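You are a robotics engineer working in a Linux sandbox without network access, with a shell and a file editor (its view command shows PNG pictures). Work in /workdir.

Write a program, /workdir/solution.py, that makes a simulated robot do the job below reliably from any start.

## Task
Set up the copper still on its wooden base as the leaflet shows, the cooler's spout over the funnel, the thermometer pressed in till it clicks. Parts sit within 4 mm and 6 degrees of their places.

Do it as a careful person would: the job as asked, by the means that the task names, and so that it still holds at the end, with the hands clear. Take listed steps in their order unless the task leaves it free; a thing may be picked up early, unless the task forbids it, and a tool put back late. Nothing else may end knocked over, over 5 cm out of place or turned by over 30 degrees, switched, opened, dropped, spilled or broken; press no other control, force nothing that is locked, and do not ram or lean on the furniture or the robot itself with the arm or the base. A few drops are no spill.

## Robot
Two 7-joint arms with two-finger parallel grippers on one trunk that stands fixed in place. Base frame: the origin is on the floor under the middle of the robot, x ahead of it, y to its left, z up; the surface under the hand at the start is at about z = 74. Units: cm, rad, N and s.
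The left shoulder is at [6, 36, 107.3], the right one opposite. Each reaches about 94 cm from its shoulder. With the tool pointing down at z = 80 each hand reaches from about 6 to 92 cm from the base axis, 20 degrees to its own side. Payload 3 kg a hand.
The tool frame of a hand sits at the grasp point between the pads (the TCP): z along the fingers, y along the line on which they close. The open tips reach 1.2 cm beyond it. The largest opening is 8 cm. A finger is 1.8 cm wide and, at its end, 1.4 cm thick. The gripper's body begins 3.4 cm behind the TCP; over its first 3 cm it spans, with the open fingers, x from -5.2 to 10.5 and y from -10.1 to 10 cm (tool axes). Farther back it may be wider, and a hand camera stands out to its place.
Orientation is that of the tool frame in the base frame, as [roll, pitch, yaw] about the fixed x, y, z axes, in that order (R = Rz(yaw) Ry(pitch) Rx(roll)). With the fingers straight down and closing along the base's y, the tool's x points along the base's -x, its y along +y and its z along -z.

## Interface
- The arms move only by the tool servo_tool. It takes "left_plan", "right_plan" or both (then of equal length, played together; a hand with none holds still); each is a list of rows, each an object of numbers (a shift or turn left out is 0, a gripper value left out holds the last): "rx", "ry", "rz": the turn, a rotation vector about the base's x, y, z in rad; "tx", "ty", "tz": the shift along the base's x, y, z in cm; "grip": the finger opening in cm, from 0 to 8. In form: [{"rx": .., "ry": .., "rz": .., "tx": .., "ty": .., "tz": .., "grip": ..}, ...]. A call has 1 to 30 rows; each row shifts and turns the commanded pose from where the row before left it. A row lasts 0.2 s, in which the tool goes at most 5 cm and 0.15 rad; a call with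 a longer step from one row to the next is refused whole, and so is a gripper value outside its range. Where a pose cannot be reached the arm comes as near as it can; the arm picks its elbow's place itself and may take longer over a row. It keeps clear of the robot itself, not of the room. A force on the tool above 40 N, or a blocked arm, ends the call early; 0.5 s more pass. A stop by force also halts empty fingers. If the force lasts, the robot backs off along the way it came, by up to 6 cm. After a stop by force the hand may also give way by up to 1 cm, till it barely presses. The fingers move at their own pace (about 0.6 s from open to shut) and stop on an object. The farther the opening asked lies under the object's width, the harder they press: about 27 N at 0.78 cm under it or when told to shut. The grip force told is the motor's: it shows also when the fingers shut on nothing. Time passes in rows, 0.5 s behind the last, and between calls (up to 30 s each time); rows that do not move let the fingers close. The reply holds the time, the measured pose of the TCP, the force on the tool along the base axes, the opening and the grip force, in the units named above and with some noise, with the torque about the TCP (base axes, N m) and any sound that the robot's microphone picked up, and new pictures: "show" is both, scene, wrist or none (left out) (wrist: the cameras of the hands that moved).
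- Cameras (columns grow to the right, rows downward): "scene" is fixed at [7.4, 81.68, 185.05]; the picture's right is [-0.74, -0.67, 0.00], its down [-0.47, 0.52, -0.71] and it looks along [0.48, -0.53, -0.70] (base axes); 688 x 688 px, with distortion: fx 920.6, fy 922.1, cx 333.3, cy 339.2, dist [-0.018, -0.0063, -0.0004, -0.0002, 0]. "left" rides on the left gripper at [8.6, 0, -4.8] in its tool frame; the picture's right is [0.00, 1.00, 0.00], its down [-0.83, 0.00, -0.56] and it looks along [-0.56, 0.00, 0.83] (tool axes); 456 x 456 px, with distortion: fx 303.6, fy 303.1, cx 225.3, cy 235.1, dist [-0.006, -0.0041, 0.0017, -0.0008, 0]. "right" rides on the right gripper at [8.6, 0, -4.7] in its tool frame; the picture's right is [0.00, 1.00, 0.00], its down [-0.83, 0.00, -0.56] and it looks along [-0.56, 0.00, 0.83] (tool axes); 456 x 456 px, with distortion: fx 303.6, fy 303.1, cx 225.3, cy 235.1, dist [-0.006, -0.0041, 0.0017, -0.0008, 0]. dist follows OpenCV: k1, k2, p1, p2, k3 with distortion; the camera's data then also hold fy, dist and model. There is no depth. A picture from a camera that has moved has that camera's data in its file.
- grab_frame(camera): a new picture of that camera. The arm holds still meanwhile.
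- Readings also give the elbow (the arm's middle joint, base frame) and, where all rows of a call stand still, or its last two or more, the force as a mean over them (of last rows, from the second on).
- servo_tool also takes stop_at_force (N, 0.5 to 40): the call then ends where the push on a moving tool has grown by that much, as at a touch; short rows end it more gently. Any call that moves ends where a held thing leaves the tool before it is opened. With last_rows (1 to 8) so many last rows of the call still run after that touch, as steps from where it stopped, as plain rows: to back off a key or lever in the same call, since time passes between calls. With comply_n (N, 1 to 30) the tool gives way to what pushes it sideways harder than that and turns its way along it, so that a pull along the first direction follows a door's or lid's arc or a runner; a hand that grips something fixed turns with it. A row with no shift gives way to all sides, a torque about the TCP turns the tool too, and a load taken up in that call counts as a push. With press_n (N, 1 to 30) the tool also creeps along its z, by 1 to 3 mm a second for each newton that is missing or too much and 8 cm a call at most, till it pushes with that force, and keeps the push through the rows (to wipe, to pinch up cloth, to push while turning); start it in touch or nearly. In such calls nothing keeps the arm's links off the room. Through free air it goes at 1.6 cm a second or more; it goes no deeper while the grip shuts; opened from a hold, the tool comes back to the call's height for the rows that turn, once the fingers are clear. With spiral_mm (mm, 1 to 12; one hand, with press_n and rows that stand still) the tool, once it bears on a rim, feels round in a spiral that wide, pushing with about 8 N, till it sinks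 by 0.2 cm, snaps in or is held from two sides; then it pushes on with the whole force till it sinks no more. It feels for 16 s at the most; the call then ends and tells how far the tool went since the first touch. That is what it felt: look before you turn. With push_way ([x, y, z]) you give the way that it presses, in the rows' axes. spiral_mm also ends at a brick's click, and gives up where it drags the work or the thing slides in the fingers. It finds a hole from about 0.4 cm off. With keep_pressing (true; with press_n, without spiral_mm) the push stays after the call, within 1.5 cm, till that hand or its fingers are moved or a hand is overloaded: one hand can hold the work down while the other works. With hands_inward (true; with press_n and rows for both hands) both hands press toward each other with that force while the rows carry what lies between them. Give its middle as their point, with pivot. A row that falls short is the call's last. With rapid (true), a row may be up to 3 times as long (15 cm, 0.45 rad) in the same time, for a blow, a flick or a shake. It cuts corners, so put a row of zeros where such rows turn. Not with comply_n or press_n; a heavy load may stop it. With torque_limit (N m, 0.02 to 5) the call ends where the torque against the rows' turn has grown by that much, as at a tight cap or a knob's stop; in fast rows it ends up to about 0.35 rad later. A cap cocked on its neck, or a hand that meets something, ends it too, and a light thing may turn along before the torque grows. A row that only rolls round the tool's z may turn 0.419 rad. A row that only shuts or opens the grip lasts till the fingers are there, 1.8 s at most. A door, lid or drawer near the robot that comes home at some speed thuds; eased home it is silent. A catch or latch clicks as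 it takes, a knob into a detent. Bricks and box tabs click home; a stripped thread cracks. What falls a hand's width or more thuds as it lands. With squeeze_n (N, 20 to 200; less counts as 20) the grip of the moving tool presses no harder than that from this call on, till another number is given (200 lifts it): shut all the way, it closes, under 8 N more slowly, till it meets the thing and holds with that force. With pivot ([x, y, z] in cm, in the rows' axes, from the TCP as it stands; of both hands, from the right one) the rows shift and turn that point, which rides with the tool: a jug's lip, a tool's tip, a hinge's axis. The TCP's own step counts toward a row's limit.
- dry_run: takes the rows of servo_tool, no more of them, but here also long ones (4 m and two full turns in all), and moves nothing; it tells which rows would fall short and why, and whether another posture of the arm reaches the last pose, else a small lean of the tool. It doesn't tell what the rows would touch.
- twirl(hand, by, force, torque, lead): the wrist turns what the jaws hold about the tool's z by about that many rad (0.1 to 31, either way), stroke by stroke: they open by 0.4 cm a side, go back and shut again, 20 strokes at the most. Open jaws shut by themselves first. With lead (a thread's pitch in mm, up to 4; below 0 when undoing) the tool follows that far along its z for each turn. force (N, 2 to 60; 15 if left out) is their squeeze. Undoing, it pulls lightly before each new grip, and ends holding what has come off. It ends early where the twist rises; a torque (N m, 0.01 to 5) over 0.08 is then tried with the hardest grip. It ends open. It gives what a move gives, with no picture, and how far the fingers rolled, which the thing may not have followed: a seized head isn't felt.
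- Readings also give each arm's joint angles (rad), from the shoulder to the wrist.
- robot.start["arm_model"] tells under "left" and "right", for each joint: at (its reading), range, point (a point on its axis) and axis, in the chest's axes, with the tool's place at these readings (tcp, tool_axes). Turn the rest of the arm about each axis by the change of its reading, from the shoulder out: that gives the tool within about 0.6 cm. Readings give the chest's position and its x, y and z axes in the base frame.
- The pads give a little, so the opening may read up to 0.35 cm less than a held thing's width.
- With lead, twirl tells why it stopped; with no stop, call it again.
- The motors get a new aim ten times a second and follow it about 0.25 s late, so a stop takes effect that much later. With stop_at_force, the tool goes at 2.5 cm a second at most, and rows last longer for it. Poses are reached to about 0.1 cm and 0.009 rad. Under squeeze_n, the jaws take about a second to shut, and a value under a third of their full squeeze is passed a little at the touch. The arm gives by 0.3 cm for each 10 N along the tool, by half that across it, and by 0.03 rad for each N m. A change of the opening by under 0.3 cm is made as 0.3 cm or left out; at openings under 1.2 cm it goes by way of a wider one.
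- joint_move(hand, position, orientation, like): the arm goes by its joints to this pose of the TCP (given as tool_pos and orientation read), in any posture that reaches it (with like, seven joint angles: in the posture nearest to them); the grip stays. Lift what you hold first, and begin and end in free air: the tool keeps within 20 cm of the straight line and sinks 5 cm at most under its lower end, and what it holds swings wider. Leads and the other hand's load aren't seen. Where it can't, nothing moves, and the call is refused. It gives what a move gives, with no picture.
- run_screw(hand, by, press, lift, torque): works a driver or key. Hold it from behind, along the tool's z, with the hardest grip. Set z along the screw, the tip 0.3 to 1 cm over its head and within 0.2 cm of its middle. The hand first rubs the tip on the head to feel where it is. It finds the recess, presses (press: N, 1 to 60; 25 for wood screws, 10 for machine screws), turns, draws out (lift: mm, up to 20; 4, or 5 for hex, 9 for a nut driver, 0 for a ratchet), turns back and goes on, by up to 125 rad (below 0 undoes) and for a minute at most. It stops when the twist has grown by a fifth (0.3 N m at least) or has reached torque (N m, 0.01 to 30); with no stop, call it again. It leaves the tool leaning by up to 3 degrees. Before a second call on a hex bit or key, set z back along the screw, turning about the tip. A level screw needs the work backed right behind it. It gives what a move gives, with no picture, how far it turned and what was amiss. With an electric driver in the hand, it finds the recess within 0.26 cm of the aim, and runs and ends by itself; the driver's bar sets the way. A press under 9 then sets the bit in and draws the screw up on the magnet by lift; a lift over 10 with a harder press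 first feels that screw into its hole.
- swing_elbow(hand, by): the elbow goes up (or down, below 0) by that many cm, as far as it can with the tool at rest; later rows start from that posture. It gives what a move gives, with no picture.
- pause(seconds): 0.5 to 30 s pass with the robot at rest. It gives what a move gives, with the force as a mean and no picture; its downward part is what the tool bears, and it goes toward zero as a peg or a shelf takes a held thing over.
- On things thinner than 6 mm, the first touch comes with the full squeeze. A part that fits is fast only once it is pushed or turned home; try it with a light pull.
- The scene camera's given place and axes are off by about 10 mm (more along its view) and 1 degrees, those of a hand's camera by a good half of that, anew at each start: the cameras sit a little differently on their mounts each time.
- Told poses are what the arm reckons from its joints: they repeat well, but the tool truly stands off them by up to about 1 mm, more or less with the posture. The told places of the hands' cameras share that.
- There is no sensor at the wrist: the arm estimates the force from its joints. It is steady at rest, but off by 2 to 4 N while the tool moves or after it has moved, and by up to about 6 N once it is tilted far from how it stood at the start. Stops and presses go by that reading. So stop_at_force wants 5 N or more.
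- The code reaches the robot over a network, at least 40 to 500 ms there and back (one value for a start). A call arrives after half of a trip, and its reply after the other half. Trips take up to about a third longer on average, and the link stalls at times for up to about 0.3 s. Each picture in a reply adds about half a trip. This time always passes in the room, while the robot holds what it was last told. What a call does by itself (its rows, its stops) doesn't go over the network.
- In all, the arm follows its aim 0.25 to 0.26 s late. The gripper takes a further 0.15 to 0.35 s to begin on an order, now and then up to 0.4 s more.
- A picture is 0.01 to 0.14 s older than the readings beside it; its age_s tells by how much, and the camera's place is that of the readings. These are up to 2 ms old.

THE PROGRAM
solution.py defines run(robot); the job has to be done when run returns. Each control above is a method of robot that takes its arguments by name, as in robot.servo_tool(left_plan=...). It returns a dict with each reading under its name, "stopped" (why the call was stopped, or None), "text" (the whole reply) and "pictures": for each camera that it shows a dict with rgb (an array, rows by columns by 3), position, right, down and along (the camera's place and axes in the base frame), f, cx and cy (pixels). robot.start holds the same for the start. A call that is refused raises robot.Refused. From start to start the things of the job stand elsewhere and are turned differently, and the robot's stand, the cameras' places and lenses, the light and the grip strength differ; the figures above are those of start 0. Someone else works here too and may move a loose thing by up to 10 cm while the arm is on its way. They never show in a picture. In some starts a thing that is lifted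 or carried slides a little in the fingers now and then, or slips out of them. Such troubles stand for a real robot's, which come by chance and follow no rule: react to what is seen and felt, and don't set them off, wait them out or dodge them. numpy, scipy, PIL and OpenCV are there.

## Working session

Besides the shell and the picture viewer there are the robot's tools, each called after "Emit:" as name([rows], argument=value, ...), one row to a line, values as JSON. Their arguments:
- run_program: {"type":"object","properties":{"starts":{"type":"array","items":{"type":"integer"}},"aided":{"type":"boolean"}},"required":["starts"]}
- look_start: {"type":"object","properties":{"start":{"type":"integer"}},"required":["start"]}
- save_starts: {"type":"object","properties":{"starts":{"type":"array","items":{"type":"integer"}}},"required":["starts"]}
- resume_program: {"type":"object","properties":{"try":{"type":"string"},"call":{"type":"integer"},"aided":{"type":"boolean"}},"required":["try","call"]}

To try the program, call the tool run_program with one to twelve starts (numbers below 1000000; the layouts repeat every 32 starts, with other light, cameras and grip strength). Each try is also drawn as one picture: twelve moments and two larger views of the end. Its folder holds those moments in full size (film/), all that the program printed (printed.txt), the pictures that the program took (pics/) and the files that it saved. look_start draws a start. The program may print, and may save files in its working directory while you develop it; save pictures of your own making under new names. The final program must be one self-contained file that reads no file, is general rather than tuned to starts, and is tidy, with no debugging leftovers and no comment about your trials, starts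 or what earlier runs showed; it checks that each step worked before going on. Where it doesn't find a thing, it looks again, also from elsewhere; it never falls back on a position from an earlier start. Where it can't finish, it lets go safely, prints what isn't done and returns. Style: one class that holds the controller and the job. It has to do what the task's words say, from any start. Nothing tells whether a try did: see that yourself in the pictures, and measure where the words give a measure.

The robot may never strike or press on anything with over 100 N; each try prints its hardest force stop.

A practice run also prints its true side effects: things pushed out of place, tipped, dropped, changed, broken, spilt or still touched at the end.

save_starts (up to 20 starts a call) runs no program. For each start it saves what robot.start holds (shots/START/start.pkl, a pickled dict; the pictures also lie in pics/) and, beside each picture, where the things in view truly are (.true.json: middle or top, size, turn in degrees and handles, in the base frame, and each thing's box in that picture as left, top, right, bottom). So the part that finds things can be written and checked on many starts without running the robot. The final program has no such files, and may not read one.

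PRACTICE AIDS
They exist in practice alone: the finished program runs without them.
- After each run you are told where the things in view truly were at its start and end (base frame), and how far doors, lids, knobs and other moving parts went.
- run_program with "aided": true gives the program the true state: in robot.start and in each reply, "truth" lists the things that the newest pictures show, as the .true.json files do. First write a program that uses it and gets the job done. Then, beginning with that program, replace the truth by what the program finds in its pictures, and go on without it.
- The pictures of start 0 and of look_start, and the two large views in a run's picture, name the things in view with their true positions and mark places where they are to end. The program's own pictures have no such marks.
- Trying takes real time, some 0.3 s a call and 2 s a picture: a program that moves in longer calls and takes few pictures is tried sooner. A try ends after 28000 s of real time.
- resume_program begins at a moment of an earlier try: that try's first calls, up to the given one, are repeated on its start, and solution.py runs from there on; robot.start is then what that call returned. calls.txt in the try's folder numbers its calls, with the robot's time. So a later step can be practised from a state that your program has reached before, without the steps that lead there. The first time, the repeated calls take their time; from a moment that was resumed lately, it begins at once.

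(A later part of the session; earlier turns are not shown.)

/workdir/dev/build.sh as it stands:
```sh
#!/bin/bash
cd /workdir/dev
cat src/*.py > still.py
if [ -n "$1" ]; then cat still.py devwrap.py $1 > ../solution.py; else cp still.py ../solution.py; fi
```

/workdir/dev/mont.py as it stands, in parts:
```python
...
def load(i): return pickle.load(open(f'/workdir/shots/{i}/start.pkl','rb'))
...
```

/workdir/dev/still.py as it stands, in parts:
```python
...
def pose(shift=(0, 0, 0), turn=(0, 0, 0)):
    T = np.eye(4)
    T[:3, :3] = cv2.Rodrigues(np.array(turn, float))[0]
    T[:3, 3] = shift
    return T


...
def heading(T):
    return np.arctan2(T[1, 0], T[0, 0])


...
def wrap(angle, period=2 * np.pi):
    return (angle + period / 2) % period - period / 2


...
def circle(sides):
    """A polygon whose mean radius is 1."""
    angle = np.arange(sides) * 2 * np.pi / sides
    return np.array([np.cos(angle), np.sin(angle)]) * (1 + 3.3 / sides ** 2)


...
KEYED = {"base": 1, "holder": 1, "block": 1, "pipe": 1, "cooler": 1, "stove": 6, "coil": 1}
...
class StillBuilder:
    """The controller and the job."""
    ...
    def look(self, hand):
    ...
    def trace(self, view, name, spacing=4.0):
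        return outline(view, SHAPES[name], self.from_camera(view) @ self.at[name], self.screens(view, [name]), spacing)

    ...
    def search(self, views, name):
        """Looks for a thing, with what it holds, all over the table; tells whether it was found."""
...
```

```bash
cd /workdir/dev && cat src/50_survey.py src/90_run.py; cat t_search.py colstat.py sheet.py; ls /workdir /workdir/runs
```

```text
    # ------------------------------------------------------------ getting to know the table

    def bearing(self, hand, point):
        way = np.asarray(point)[:2] - SHOULDERS[hand][:2]
        return np.arctan2(way[1], way[0])

    def overview(self, hand, y, yaw=0.0, x=73):
        self.travel(hand, self.viewpoint(hand, np.array([x, y, self.table]), 42, yaw, 0))
        return self.look(hand)

    def calibrate(self, hand, first):
        """Finds how the camera sits on its hand from several views of the base; returns those views."""
        views, seen, base = [first], [], self.at["base"]
        middle = apply(base, (0, 1, 3))
        for yaw, tilt in ((-0.6, 0.0), (0.1, 0.45), (0.75, 0.05), (0.0, -0.3)):
            yaw = self.bearing(hand, middle) + yaw * np.sign(SHOULDERS[hand][1])
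            self.travel(hand, self.viewpoint(hand, middle, 30, yaw, tilt))
            views.append(self.look(hand))
        for view in views:
            self.at["base"], span = base, np.arange(-2.4, 2.5, 0.3)
            self.scan([view], ["base"], base, span, span, (-1.2, -0.6, 0, 0.6, 1.2), 0, 0, (-0.02, 0, 0.02))
            self.fit([view], {"base": (base, (1, 1, 1, 0.02, 0.02, 0.05))}, reaches=(5, 3, 2))
            if self.evidence([view], "base").edges > 0.45:
                points = self.trace(view, "base", spacing=40).points
                seen.append((view, points, project(view, apply(self.from_camera(view) @ self.at["base"], points))))

        def unpack(x):
            return pose(x[:3], x[3:6]), pose(x[6:9] + [*base[:2, 3], self.table], (0, 0, heading(base) + x[9]))

        def errors(x):
            mount, T = unpack(x)
            return np.concatenate([(project(view, apply(inverse(view.told @ mount) @ T, points)) - pixels).ravel()
                                   for view, points, pixels in seen] + [x * [1, 1, 1, 50, 50, 50, 0, 0, 10, 0]])

        self.at["base"] = base
        if len(seen) < 4:
            return None
        self.mount[hand], self.at["base"] = unpack(least_squares(errors, np.zeros(10), loss="soft_l1").x)
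        views = [view for view, _, _ in seen]
        self.fit(views, {"base": self.standing("base", rise=0.05)}, reaches=(3, 2, 1.5, 1.5), mount=0.3)
        return views if min(self.evidence([view], "base").edges for view in views) > 0.4 else None

    def survey(self):
        """Calibrates both cameras and finds everything."""
        views = []
        for hand in OTHER:
            self.park(hand)
        for hand, y in (("right", -15), ("left", 24)):
            for shift in (0, 8, -8, 16):
                first = self.overview(hand, y + shift * np.sign(-y))
                found = self.search([first], "base") and self.calibrate(hand, first)
                if found:
                    break
            else:
                return False
            views += found + [self.overview(hand, y + 14 * np.sign(y))]
            self.park(hand)
        self.table = self.at["base"][2, 3]
        self.views = views
        return True


def run(robot):
    StillBuilder(robot).run()
from still import *
from colstat import truth_poses
import pickle,json,sys,time
CAMS=pickle.load(open('cams.pkl','rb'))
class Fake:
    def __init__(s,start): s.start=start
    def grab_frame(s,camera): return dict(pictures=s.start['pictures'])
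for i in eval(sys.argv[1]):
    st=pickle.load(open(f'/workdir/shots/{i}/start.pkl','rb')); AT=truth_poses(json.load(open(f'/workdir/shots/{i}/pics/000_scene.true.json'))['things'])
    b=StillBuilder(Fake(st)); V=[]
    for h in OTHER:
        v=b.look(h)
        if (i,h) in CAMS: b.mount[h]=inverse(v.told)@CAMS[i,h]; V.append(v)
    out=[];t=time.time()
    for n in ['base','pot','cooler','stove','holder','block','dome','coil','burner','sieve','flask']:
        ok=b.search(V,n)
        e=np.linalg.norm(b.at[n][:3,3]-AT[n][:3,3]) if ok else -1
        out.append(f"{n} {b.score:.2f}"+('' if 0<=e<.4 else f' [ERR {e:.1f}]'))
    print(i,round(time.time()-t),', '.join(out),flush=True)
from lib0 import *
import pickle,json
from collections import defaultdict
np.set_printoptions(suppress=True,precision=2,linewidth=160)
NAMES={'still base':'base','spirit burner':'burner','stove ring':'stove','copper pot':'pot','rosemary sieve':'sieve','copper dome':'dome','small flask':'flask','small funnel':'funnel','copper cooler':'cooler','copper coil':'coil','swan neck pipe':'pipe','thermometer':'thermometer','pipe holder':'holder','drilled block':'block'}
def truth_poses(things):
    out={}
    for t in things:
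        if t['name'] not in NAMES: continue
        n=NAMES[t['name']]; T=pose([*t['centre'][:2],t['foot_top_z'][0]],[0,0,np.radians(t['yaw'])])
        out[n]=T@pose([0,2.35,0]) if n=='cooler' else T
    return out
FING=solid(box((-1.8,3.0,-5),(1.8,9,1.8),'k'),box((-1.8,-9,-5),(1.8,-3.0,1.8),'k'))
NOM=np.eye(4); NOM[:3,:3]=np.array([[0,1,0],[-.8268,0,-.5625],[-.5625,0,.8268]]).T; NOM[:3,3]=[8.6,0,-4.8]
if __name__=='__main__':
  from scipy.optimize import minimize
  D=defaultdict(list); CAMS={}
  for i in range(32):
    s=pickle.load(open(f'/workdir/shots/{i}/start.pkl','rb')); AT=truth_poses(json.load(open(f'/workdir/shots/{i}/pics/000_scene.true.json'))['things'])
    for h in('left','right'):
        v=make_view(s['pictures'][h]); cam=v.told.copy()
        def bodies(cam,n): return [(SHAPES[m],inverse(cam)@AT[m]) for m in AT if m!=n]+[(FING,inverse(NOM))]
        Ls={n:outline(v,SHAPES[n],inverse(cam)@AT[n],bodies(cam,n),9) for n in AT}
        P=np.concatenate([apply(inverse(cam)@AT[n],l.points) for n,l in Ls.items()]); N=np.concatenate([l.normals for l in Ls.values()])
        if len(P)<60: continue
        g=np.stack(np.meshgrid(np.arange(-1.8,1.81,.15),np.arange(-1.8,1.81,.15),np.arange(-1.5,1.6,.5)),-1).reshape(-1,3)
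        sc=edge_strength(v,project(v,P[None]-g[:,None]),N[None])[1].mean(1); cam=cam@pose(g[sc.argmax()])
        for reach in(4,3,2):
            Ls={n:outline(v,SHAPES[n],inverse(cam)@AT[n],bodies(cam,n),5) for n in AT}
            P=np.concatenate([apply(inverse(cam)@AT[n],l.points) for n,l in Ls.items()]); l=Record(normals=np.concatenate([l.normals for l in Ls.values()]),pixels=project(v,P))
            o,w=match(v,l,reach)
            from scipy.optimize import least_squares
            x=least_squares(lambda x:np.sqrt(w)*(((project(v,apply(inverse(pose(x[:3],x[3:])),P))-l.pixels)*l.normals).sum(1)-o),np.zeros(6),loss='cauchy',f_scale=.7).x
            cam=cam@pose(x[:3],x[3:])
        CAMS[i,h]=cam
        lg=np.log(cv2.GaussianBlur(v.rgb.astype(np.float32),(0,0),.8)+4)
        tb=np.c_[np.random.uniform(56,100,1500),np.random.uniform(-38,55,1500),np.full(1500,74)]
        p=apply(inverse(cam),tb); k=inside(v,project(v,p))&(p[:,2]>1); p=p[k]; p=p[unhidden(p,bodies(cam,None))]
        c=sample(lg,project(v,p)[None])[0]; ref=np.median(c,0)
        f=lambda c:np.c_[c[:,0]-c[:,1],c[:,2]-c[:,1],c.mean(1)]
        D['table'].append(f(c-ref)[:150]); D['ref'].append(f(ref[None]))
        for n in AT:
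            sh=SHAPES[n]; T=inverse(cam)@AT[n]; p=apply(T,sh.spots[:600]); nn=sh.spot_normals[:600]@T[:3,:3].T
            k=np.flatnonzero(inside(v,project(v,p))&(p[:,2]>1)&((nn*unit(p)).sum(1)<-.35)); k=k[unhidden(p[k],bodies(cam,None))]
            if len(k)<10: continue
            c=f(sample(lg,project(v,p[k])[None])[0]-ref)
            for q in set(sh.spot_paints[k]): D[q+' '+n].append(c[sh.spot_paints[k]==q])
  pickle.dump(CAMS,open('cams.pkl','wb')); pickle.dump(dict(D),open('cols.pkl','wb'))
  for k in sorted(D):
    a=np.concatenate(D[k]); m=np.array([np.median(x,0) for x in D[k]]); print(f'{k:15s}',len(D[k]),'RG',np.percentile(a[:,0],[10,50,90]),'BG',np.percentile(a[:,1],[10,50,90]),'L',np.percentile(a[:,2],[10,50,90]),'| med',m.min(0),m.max(0))
import sys,cv2,numpy as np,glob
out=sys.argv[1]; cols=int(sys.argv[2]); sc=float(sys.argv[3]); fs=sys.argv[4:]
ims=[]
for f in fs:
    im=cv2.imread(f); im=cv2.resize(im,(int(456*sc),int(456*sc)),interpolation=cv2.INTER_CUBIC if sc>1 else cv2.INTER_AREA)
    if 'scene' not in f and 'film' not in f: im=im[::-1,::-1].copy()
    cv2.putText(im,f.split('/')[-1][:-4],(5,18),0,0.55,(0,255,255),1); ims.append(im)
while len(ims)%cols: ims.append(np.zeros_like(ims[0]))
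cv2.imwrite(out,np.vstack([np.hstack(ims[i:i+cols]) for i in range(0,len(ims),cols)]))
/workdir:
dev
pics
runs
shots
solution.py
start0

/workdir/runs:
002_start1
004_start0
005_start3
006_start3
007_start14
007_start15
007_start25
007_start28
007_start3
007_start9
```

View /workdir/start0/pics/000_scene.png

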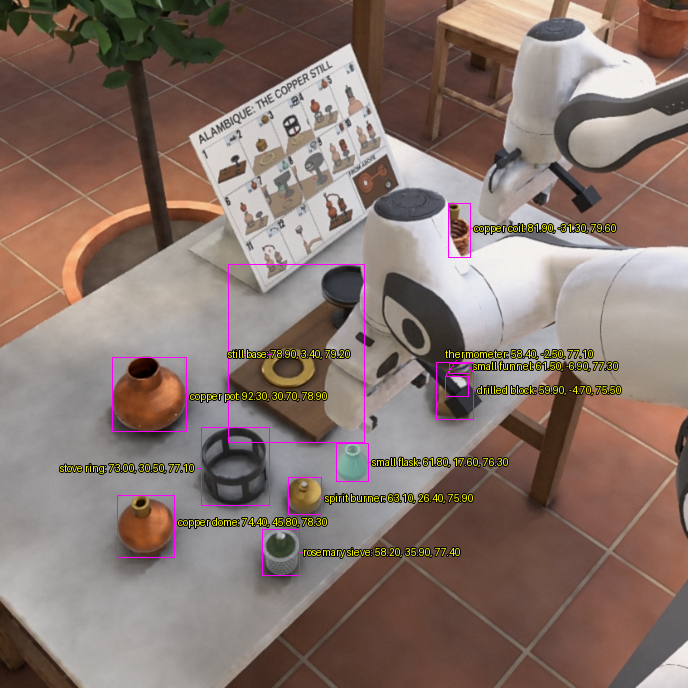

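```bash
cd /workdir; ls runs/007_start3 runs/007_start3/pics runs/005_start3/pics; cat runs/007_start3/printed.txt; cat runs/007_start3/calls.txt; python3 -c "
import json
for t in json.load(open('shots/3/pics/000_scene.true.json'))['things']: print(t)"
```

```text
runs/005_start3/pics:
000_left.json
000_left.png
000_right.json
000_right.png
000_scene.json
000_scene.png
003_left.json
003_left.png
006_left.json
006_left.png
008_left.json
008_left.png
011_left.json
011_left.png
013_left.json
013_left.png
015_left.json
015_left.png
018_left.json
018_left.png
021_left.json
021_left.png
023_left.json
023_left.png
026_left.json
026_left.png
028_left.json
028_left.png
030_left.json
030_left.png
033_left.json
033_left.png
035_left.json
035_left.png
038_left.json
038_left.png
040_left.json
040_left.png
042_left.json
042_left.png
045_left.json
045_left.png
047_left.json
047_left.png
049_left.json
049_left.png
052_left.json
052_left.png
054_left.json
054_left.png
057_left.json
057_left.png
059_left.json
059_left.png
062_left.json
062_left.png
064_left.json
064_left.png
066_left.json
066_left.png
069_left.json
069_left.png
071_left.json
071_left.png
074_left.json
074_left.png
078_right.json
078_right.png
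080_right.json
080_right.png
083_right.json
083_right.png
085_right.json
085_right.png
088_right.json
088_right.png
090_right.json
090_right.png
092_right.json
092_right.png
095_right.json
095_right.png
097_right.json
097_right.png
099_right.json
099_right.png
102_right.json
102_right.png
104_right.json
104_right.png
107_right.json
107_right.png
109_right.json
109_right.png
111_right.json
111_right.png
114_right.json
114_right.png
116_right.json
116_right.png
118_right.json
118_right.png
121_right.json
121_right.png
123_right.json
123_right.png
125_right.json
125_right.png
128_right.json
128_right.png

runs/007_start3:
calls.txt
film
film.png
log.pkl
pics
printed.txt
solution.py

runs/007_start3/pics:
000_left.json
000_left.png
000_right.json
000_right.png
000_scene.json
000_scene.png
005_right.json
005_right.png
007_right.json
007_right.png
010_right.json
010_right.png
012_right.json
012_right.png
015_right.json
015_right.png
017_right.json
017_right.png
021_left.json
021_left.png
024_left.json
024_left.png
026_left.json
026_left.png
028_left.json
028_left.png
031_left.json
031_left.png
033_left.json
033_left.png
True cpu 6
left [-0.35  0.05 -1.07] [ 0.15 -0.18 -0.14]
right [0.53 0.12 0.04] [ 0.3  -0.2   0.79]
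[78.52  4.35 74.2 ] -89.63467489748885
1 2.0 s servo_tool
2 3.9 s servo_tool
3 6.3 s servo_tool
4 6.5 s grab_frame
5 10.6 s servo_tool
6 10.8 s grab_frame
7 13.0 s servo_tool
8 13.3 s grab_frame
9 15.5 s servo_tool
10 15.8 s grab_frame
11 18.0 s servo_tool
12 18.1 s grab_frame
13 22.4 s servo_tool
14 22.6 s grab_frame
15 24.6 s servo_tool
16 26.6 s servo_tool
17 26.8 s grab_frame
18 30.6 s servo_tool
19 30.8 s grab_frame
20 33.0 s servo_tool
21 33.2 s grab_frame
22 35.4 s servo_tool
23 35.5 s grab_frame
24 37.8 s servo_tool
25 38.0 s grab_frame
26 42.5 s servo_tool
27 42.6 s grab_frame
28 44.3 s servo_tool
{'name': 'still base', 'centre': [78.5, 4.3, 79.2], 'size': [30.0, 19.0, 10.5], 'yaw': -90.0, 'tilt': 0, 'foot_top_z': [74.0, 84.5], 'box': [198, 275, 378, 442]}
{'name': 'spirit burner', 'centre': [60.4, 28.3, 75.9], 'size': [4.8, 4.8, 3.9], 'yaw': -73.0, 'tilt': 0, 'foot_top_z': [74.0, 77.9], 'box': [317, 486, 354, 526]}
{'name': 'stove ring', 'centre': [72.1, 28.9, 77.1], 'size': [9.3, 9.3, 6.2], 'yaw': -97.0, 'tilt': 0, 'foot_top_z': [74.0, 80.2], 'box': [218, 429, 290, 513]}
{'name': 'copper pot', 'centre': [93.6, 28.4, 78.9], 'size': [11.3, 11.3, 9.8], 'yaw': -78.0, 'tilt': 0, 'foot_top_z': [74.0, 83.8], 'box': [87, 374, 169, 456]}
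{'name': 'rosemary sieve', 'centre': [60.5, 39.5, 77.4], 'size': [5.0, 5.0, 6.8], 'yaw': -93.0, 'tilt': 0, 'foot_top_z': [74.0, 80.8], 'box': [275, 542, 317, 596]}
{'name': 'copper dome', 'centre': [77.4, 43.0, 78.3], 'size': [7.7, 7.7, 8.6], 'yaw': -110.0, 'tilt': 0, 'foot_top_z': [74.0, 82.6], 'box': [125, 501, 191, 574]}
{'name': 'small flask', 'centre': [59.3, 12.1, 76.3], 'size': [4.8, 4.8, 4.7], 'yaw': -110.0, 'tilt': 0, 'foot_top_z': [74.0, 78.7], 'box': [369, 405, 402, 444]}
{'name': 'small funnel', 'centre': [62.4, -2.0, 77.3], 'size': [3.8, 3.6, 2.9], 'yaw': -107.0, 'tilt': 0, 'foot_top_z': [75.9, 78.8], 'box': [387, 343, 410, 362]}
{'name': 'copper cooler', 'centre': [81.7, -18.7, 78.2], 'size': [8.0, 12.7, 8.5], 'yaw': -73.0, 'tilt': 0, 'foot_top_z': [74.0, 82.5], 'box': [300, 247, 364, 306]}
{'name': 'copper coil', 'centre': [82.7, -31.9, 79.6], 'size': [7.2, 7.2, 11.2], 'yaw': -63.0, 'tilt': 0, 'foot_top_z': [74.0, 85.2], 'box': [337, 213, 371, 272]}
{'name': 'swan neck pipe', 'centre': [67.0, -26.0, 80.2], 'size': [17.1, 2.1, 9.2], 'yaw': -76.0, 'tilt': 0, 'foot_top_z': [75.6, 84.8]}
{'name': 'thermometer', 'centre': [63.9, 3.2, 77.1], 'size': [3.4, 3.4, 4.4], 'yaw': -107.0, 'tilt': 0, 'foot_top_z': [74.9, 79.3], 'box': [368, 357, 390, 377]}
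{'name': 'pipe holder', 'centre': [67.0, -26.0, 77.3], 'size': [19.6, 6.4, 6.6], 'yaw': -76.0, 'tilt': 0, 'foot_top_z': [74.0, 80.6], 'box': [394, 256, 415, 323]}
{'name': 'drilled block', 'centre': [63.2, 0.6, 75.5], 'size': [10.0, 5.0, 3.0], 'yaw': -107.0, 'tilt': 0, 'foot_top_z': [74.0, 77.0], 'box': [357, 352, 418, 401]}
```

```bash
cd /workdir/dev && cat > replay.py <<'EOF'
from still import *
import pickle,json,sys,time,glob
np.set_printoptions(suppress=True,precision=2,linewidth=200)
NAMES={'still base':'base','spirit burner':'burner','stove ring':'stove','copper pot':'pot','rosemary sieve':'sieve','copper dome':'dome','small flask':'flask','small funnel':'funnel','copper cooler':'cooler','copper coil':'coil','swan neck pipe':'pipe','thermometer':'thermometer','pipe holder':'holder','drilled block':'block'}
def truth_poses(things):
    out={}
    for t in things:
        if t['name'] not in NAMES: continue
        n=NAMES[t['name']]; T=pose([*t['centre'][:2],t['foot_top_z'][0]],[0,0,np.radians(t['yaw'])])
        out[n]=T@pose([0,2.35,0]) if n=='cooler' else T
    return out
def start_truth(i):
    out={}
    for c in('left','right','scene'): out.update(truth_poses(json.load(open(f'/workdir/shots/{i%32}/pics/000_{c}.true.json'))['things']))
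    return out
class Refused(Exception): pass
class Replay:
    Refused=Refused
    def __init__(s,path):
        s.log=pickle.load(open(path+'/log.pkl','rb')); s.start=s.log['start']; s.k=0
    def __getattr__(s,name):
        def call(**kw):
            n,k,r=s.log['calls'][s.k]; assert n==name,(s.k,n,name); s.k+=1; return r
        return call
def views_of(path):
    """builder with logged mounts + all views"""
    R=Replay(path); b=StillBuilder(R); V=[]
    for k,(n,kw,r) in enumerate(R.log['calls']):
        if n=='grab_frame':
            R.k=k; v=b.look(kw['camera']); v.call=k+1; V.append(v)
        else: b.now.update(r)
    if 'mount' in R.log: b.mount=dict(R.log['mount'])
    return b,V,R.log
def draw(b,v,names=None,scale=2,col=(0,255,0)):
    im=cv2.resize(v.rgb[...,::-1],None,fx=scale,fy=scale,interpolation=cv2.INTER_CUBIC)
    for n in (b.at if names is None else names):
        for p in b.trace(v,n,5).pixels: cv2.circle(im,tuple(np.int32(np.round((p+.5)*scale-.5))),1 if scale>1.5 else 0,col,-1)
    return im[::-1,::-1].copy()
def sheet(ims,cols,out='o.png'):
    ims=list(ims)
    while len(ims)%cols: ims.append(np.zeros_like(ims[0]))
    cv2.imwrite(out,np.vstack([np.hstack(ims[i:i+cols]) for i in range(0,len(ims),cols)]))
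EOF
cat > t_search2.py <<'EOF'
from replay import *
for path in sys.argv[1:]:
    i=int(path.split('start')[1].strip('/')); b,V,log=views_of(path); AT=start_truth(i); b.at={'base':log['at']['base']}; b.table=74
    out=[];t=time.time()
    for n in ['pot','cooler','stove','holder','block','dome','coil','burner','sieve','flask']:
        ok=b.search(V,n)
        e=np.linalg.norm(b.at[n][:3,3]-AT[n][:3,3]) if ok else -1
        out.append(f"{n} {b.score:.2f} e{e:.2f}"+(f' y{np.degrees(wrap(heading(b.at[n])-heading(AT[n]),2*np.pi/KEYED[n])):.0f}' if ok and n in KEYED else ''))
    print(i,len(V),round(time.time()-t),', '.join(out),flush=True)
    sheet([draw(b,v,scale=1) for v in V],4,f'o{i}.png')
EOF
./build.sh; export OMP_NUM_THREADS=1; (python3 t_search2.py ../runs/007_start{3,9,14} &  python3 t_search2.py ../runs/007_start{15,25,28}; wait)
```

```text
3 12 61 pot 0.84 e0.13, cooler 0.07 e-1.00, stove 0.17 e-1.00, holder 0.80 e0.18 y-0, block 0.84 e0.09 y0, dome 0.84 e0.14, coil 0.53 e0.20 y67, burner 0.88 e0.09, sieve 0.82 e0.03, flask 0.80 e0.04
15 13 63 pot 0.80 e0.06, cooler 0.05 e-1.00, stove 0.19 e-1.00, holder 0.16 e-1.00, block 0.13 e-1.00, dome 0.79 e0.16, coil 0.18 e-1.00, burner 0.64 e0.06, sieve 0.56 e0.06, flask 0.79 e0.10
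9 12 61 pot 0.77 e0.12, cooler 0.02 e-1.00, stove 0.11 e-1.00, holder 0.81 e0.12 y-1, block 0.81 e0.09 y-0, dome 0.82 e0.17, coil 0.55 e0.24 y-80, burner 0.82 e0.09, sieve 0.83 e0.11, flask 0.78 e0.05
25 12 62 pot 0.82 e0.11, cooler 0.81 e0.17 y0, stove 0.03 e-1.00, holder 0.86 e0.08 y-0, block 0.83 e0.10 y-0, dome 0.87 e0.08, coil 0.59 e0.17 y136, burner 0.76 e0.09, sieve 0.82 e0.13, flask 0.85 e0.08
28 12 61 pot 0.75 e0.09, cooler 0.67 e0.04 y0, stove 0.02 e-1.00, holder 0.17 e-1.00, block 0.50 e0.17 y2, dome 0.80 e0.21, coil 0.56 e0.18 y166, burner 0.63 e0.08, sieve 0.71 e0.08, flask 0.07 e-1.00
14 15 73 pot 0.81 e0.20, cooler 0.24 e-1.00, stove 0.10 e-1.00, holder 0.69 e0.11 y0, block 0.82 e0.13 y0, dome 0.79 e0.16, coil 0.20 e-1.00, burner 0.85 e0.23, sieve 0.73 e0.16, flask 0.81 e0.13
```

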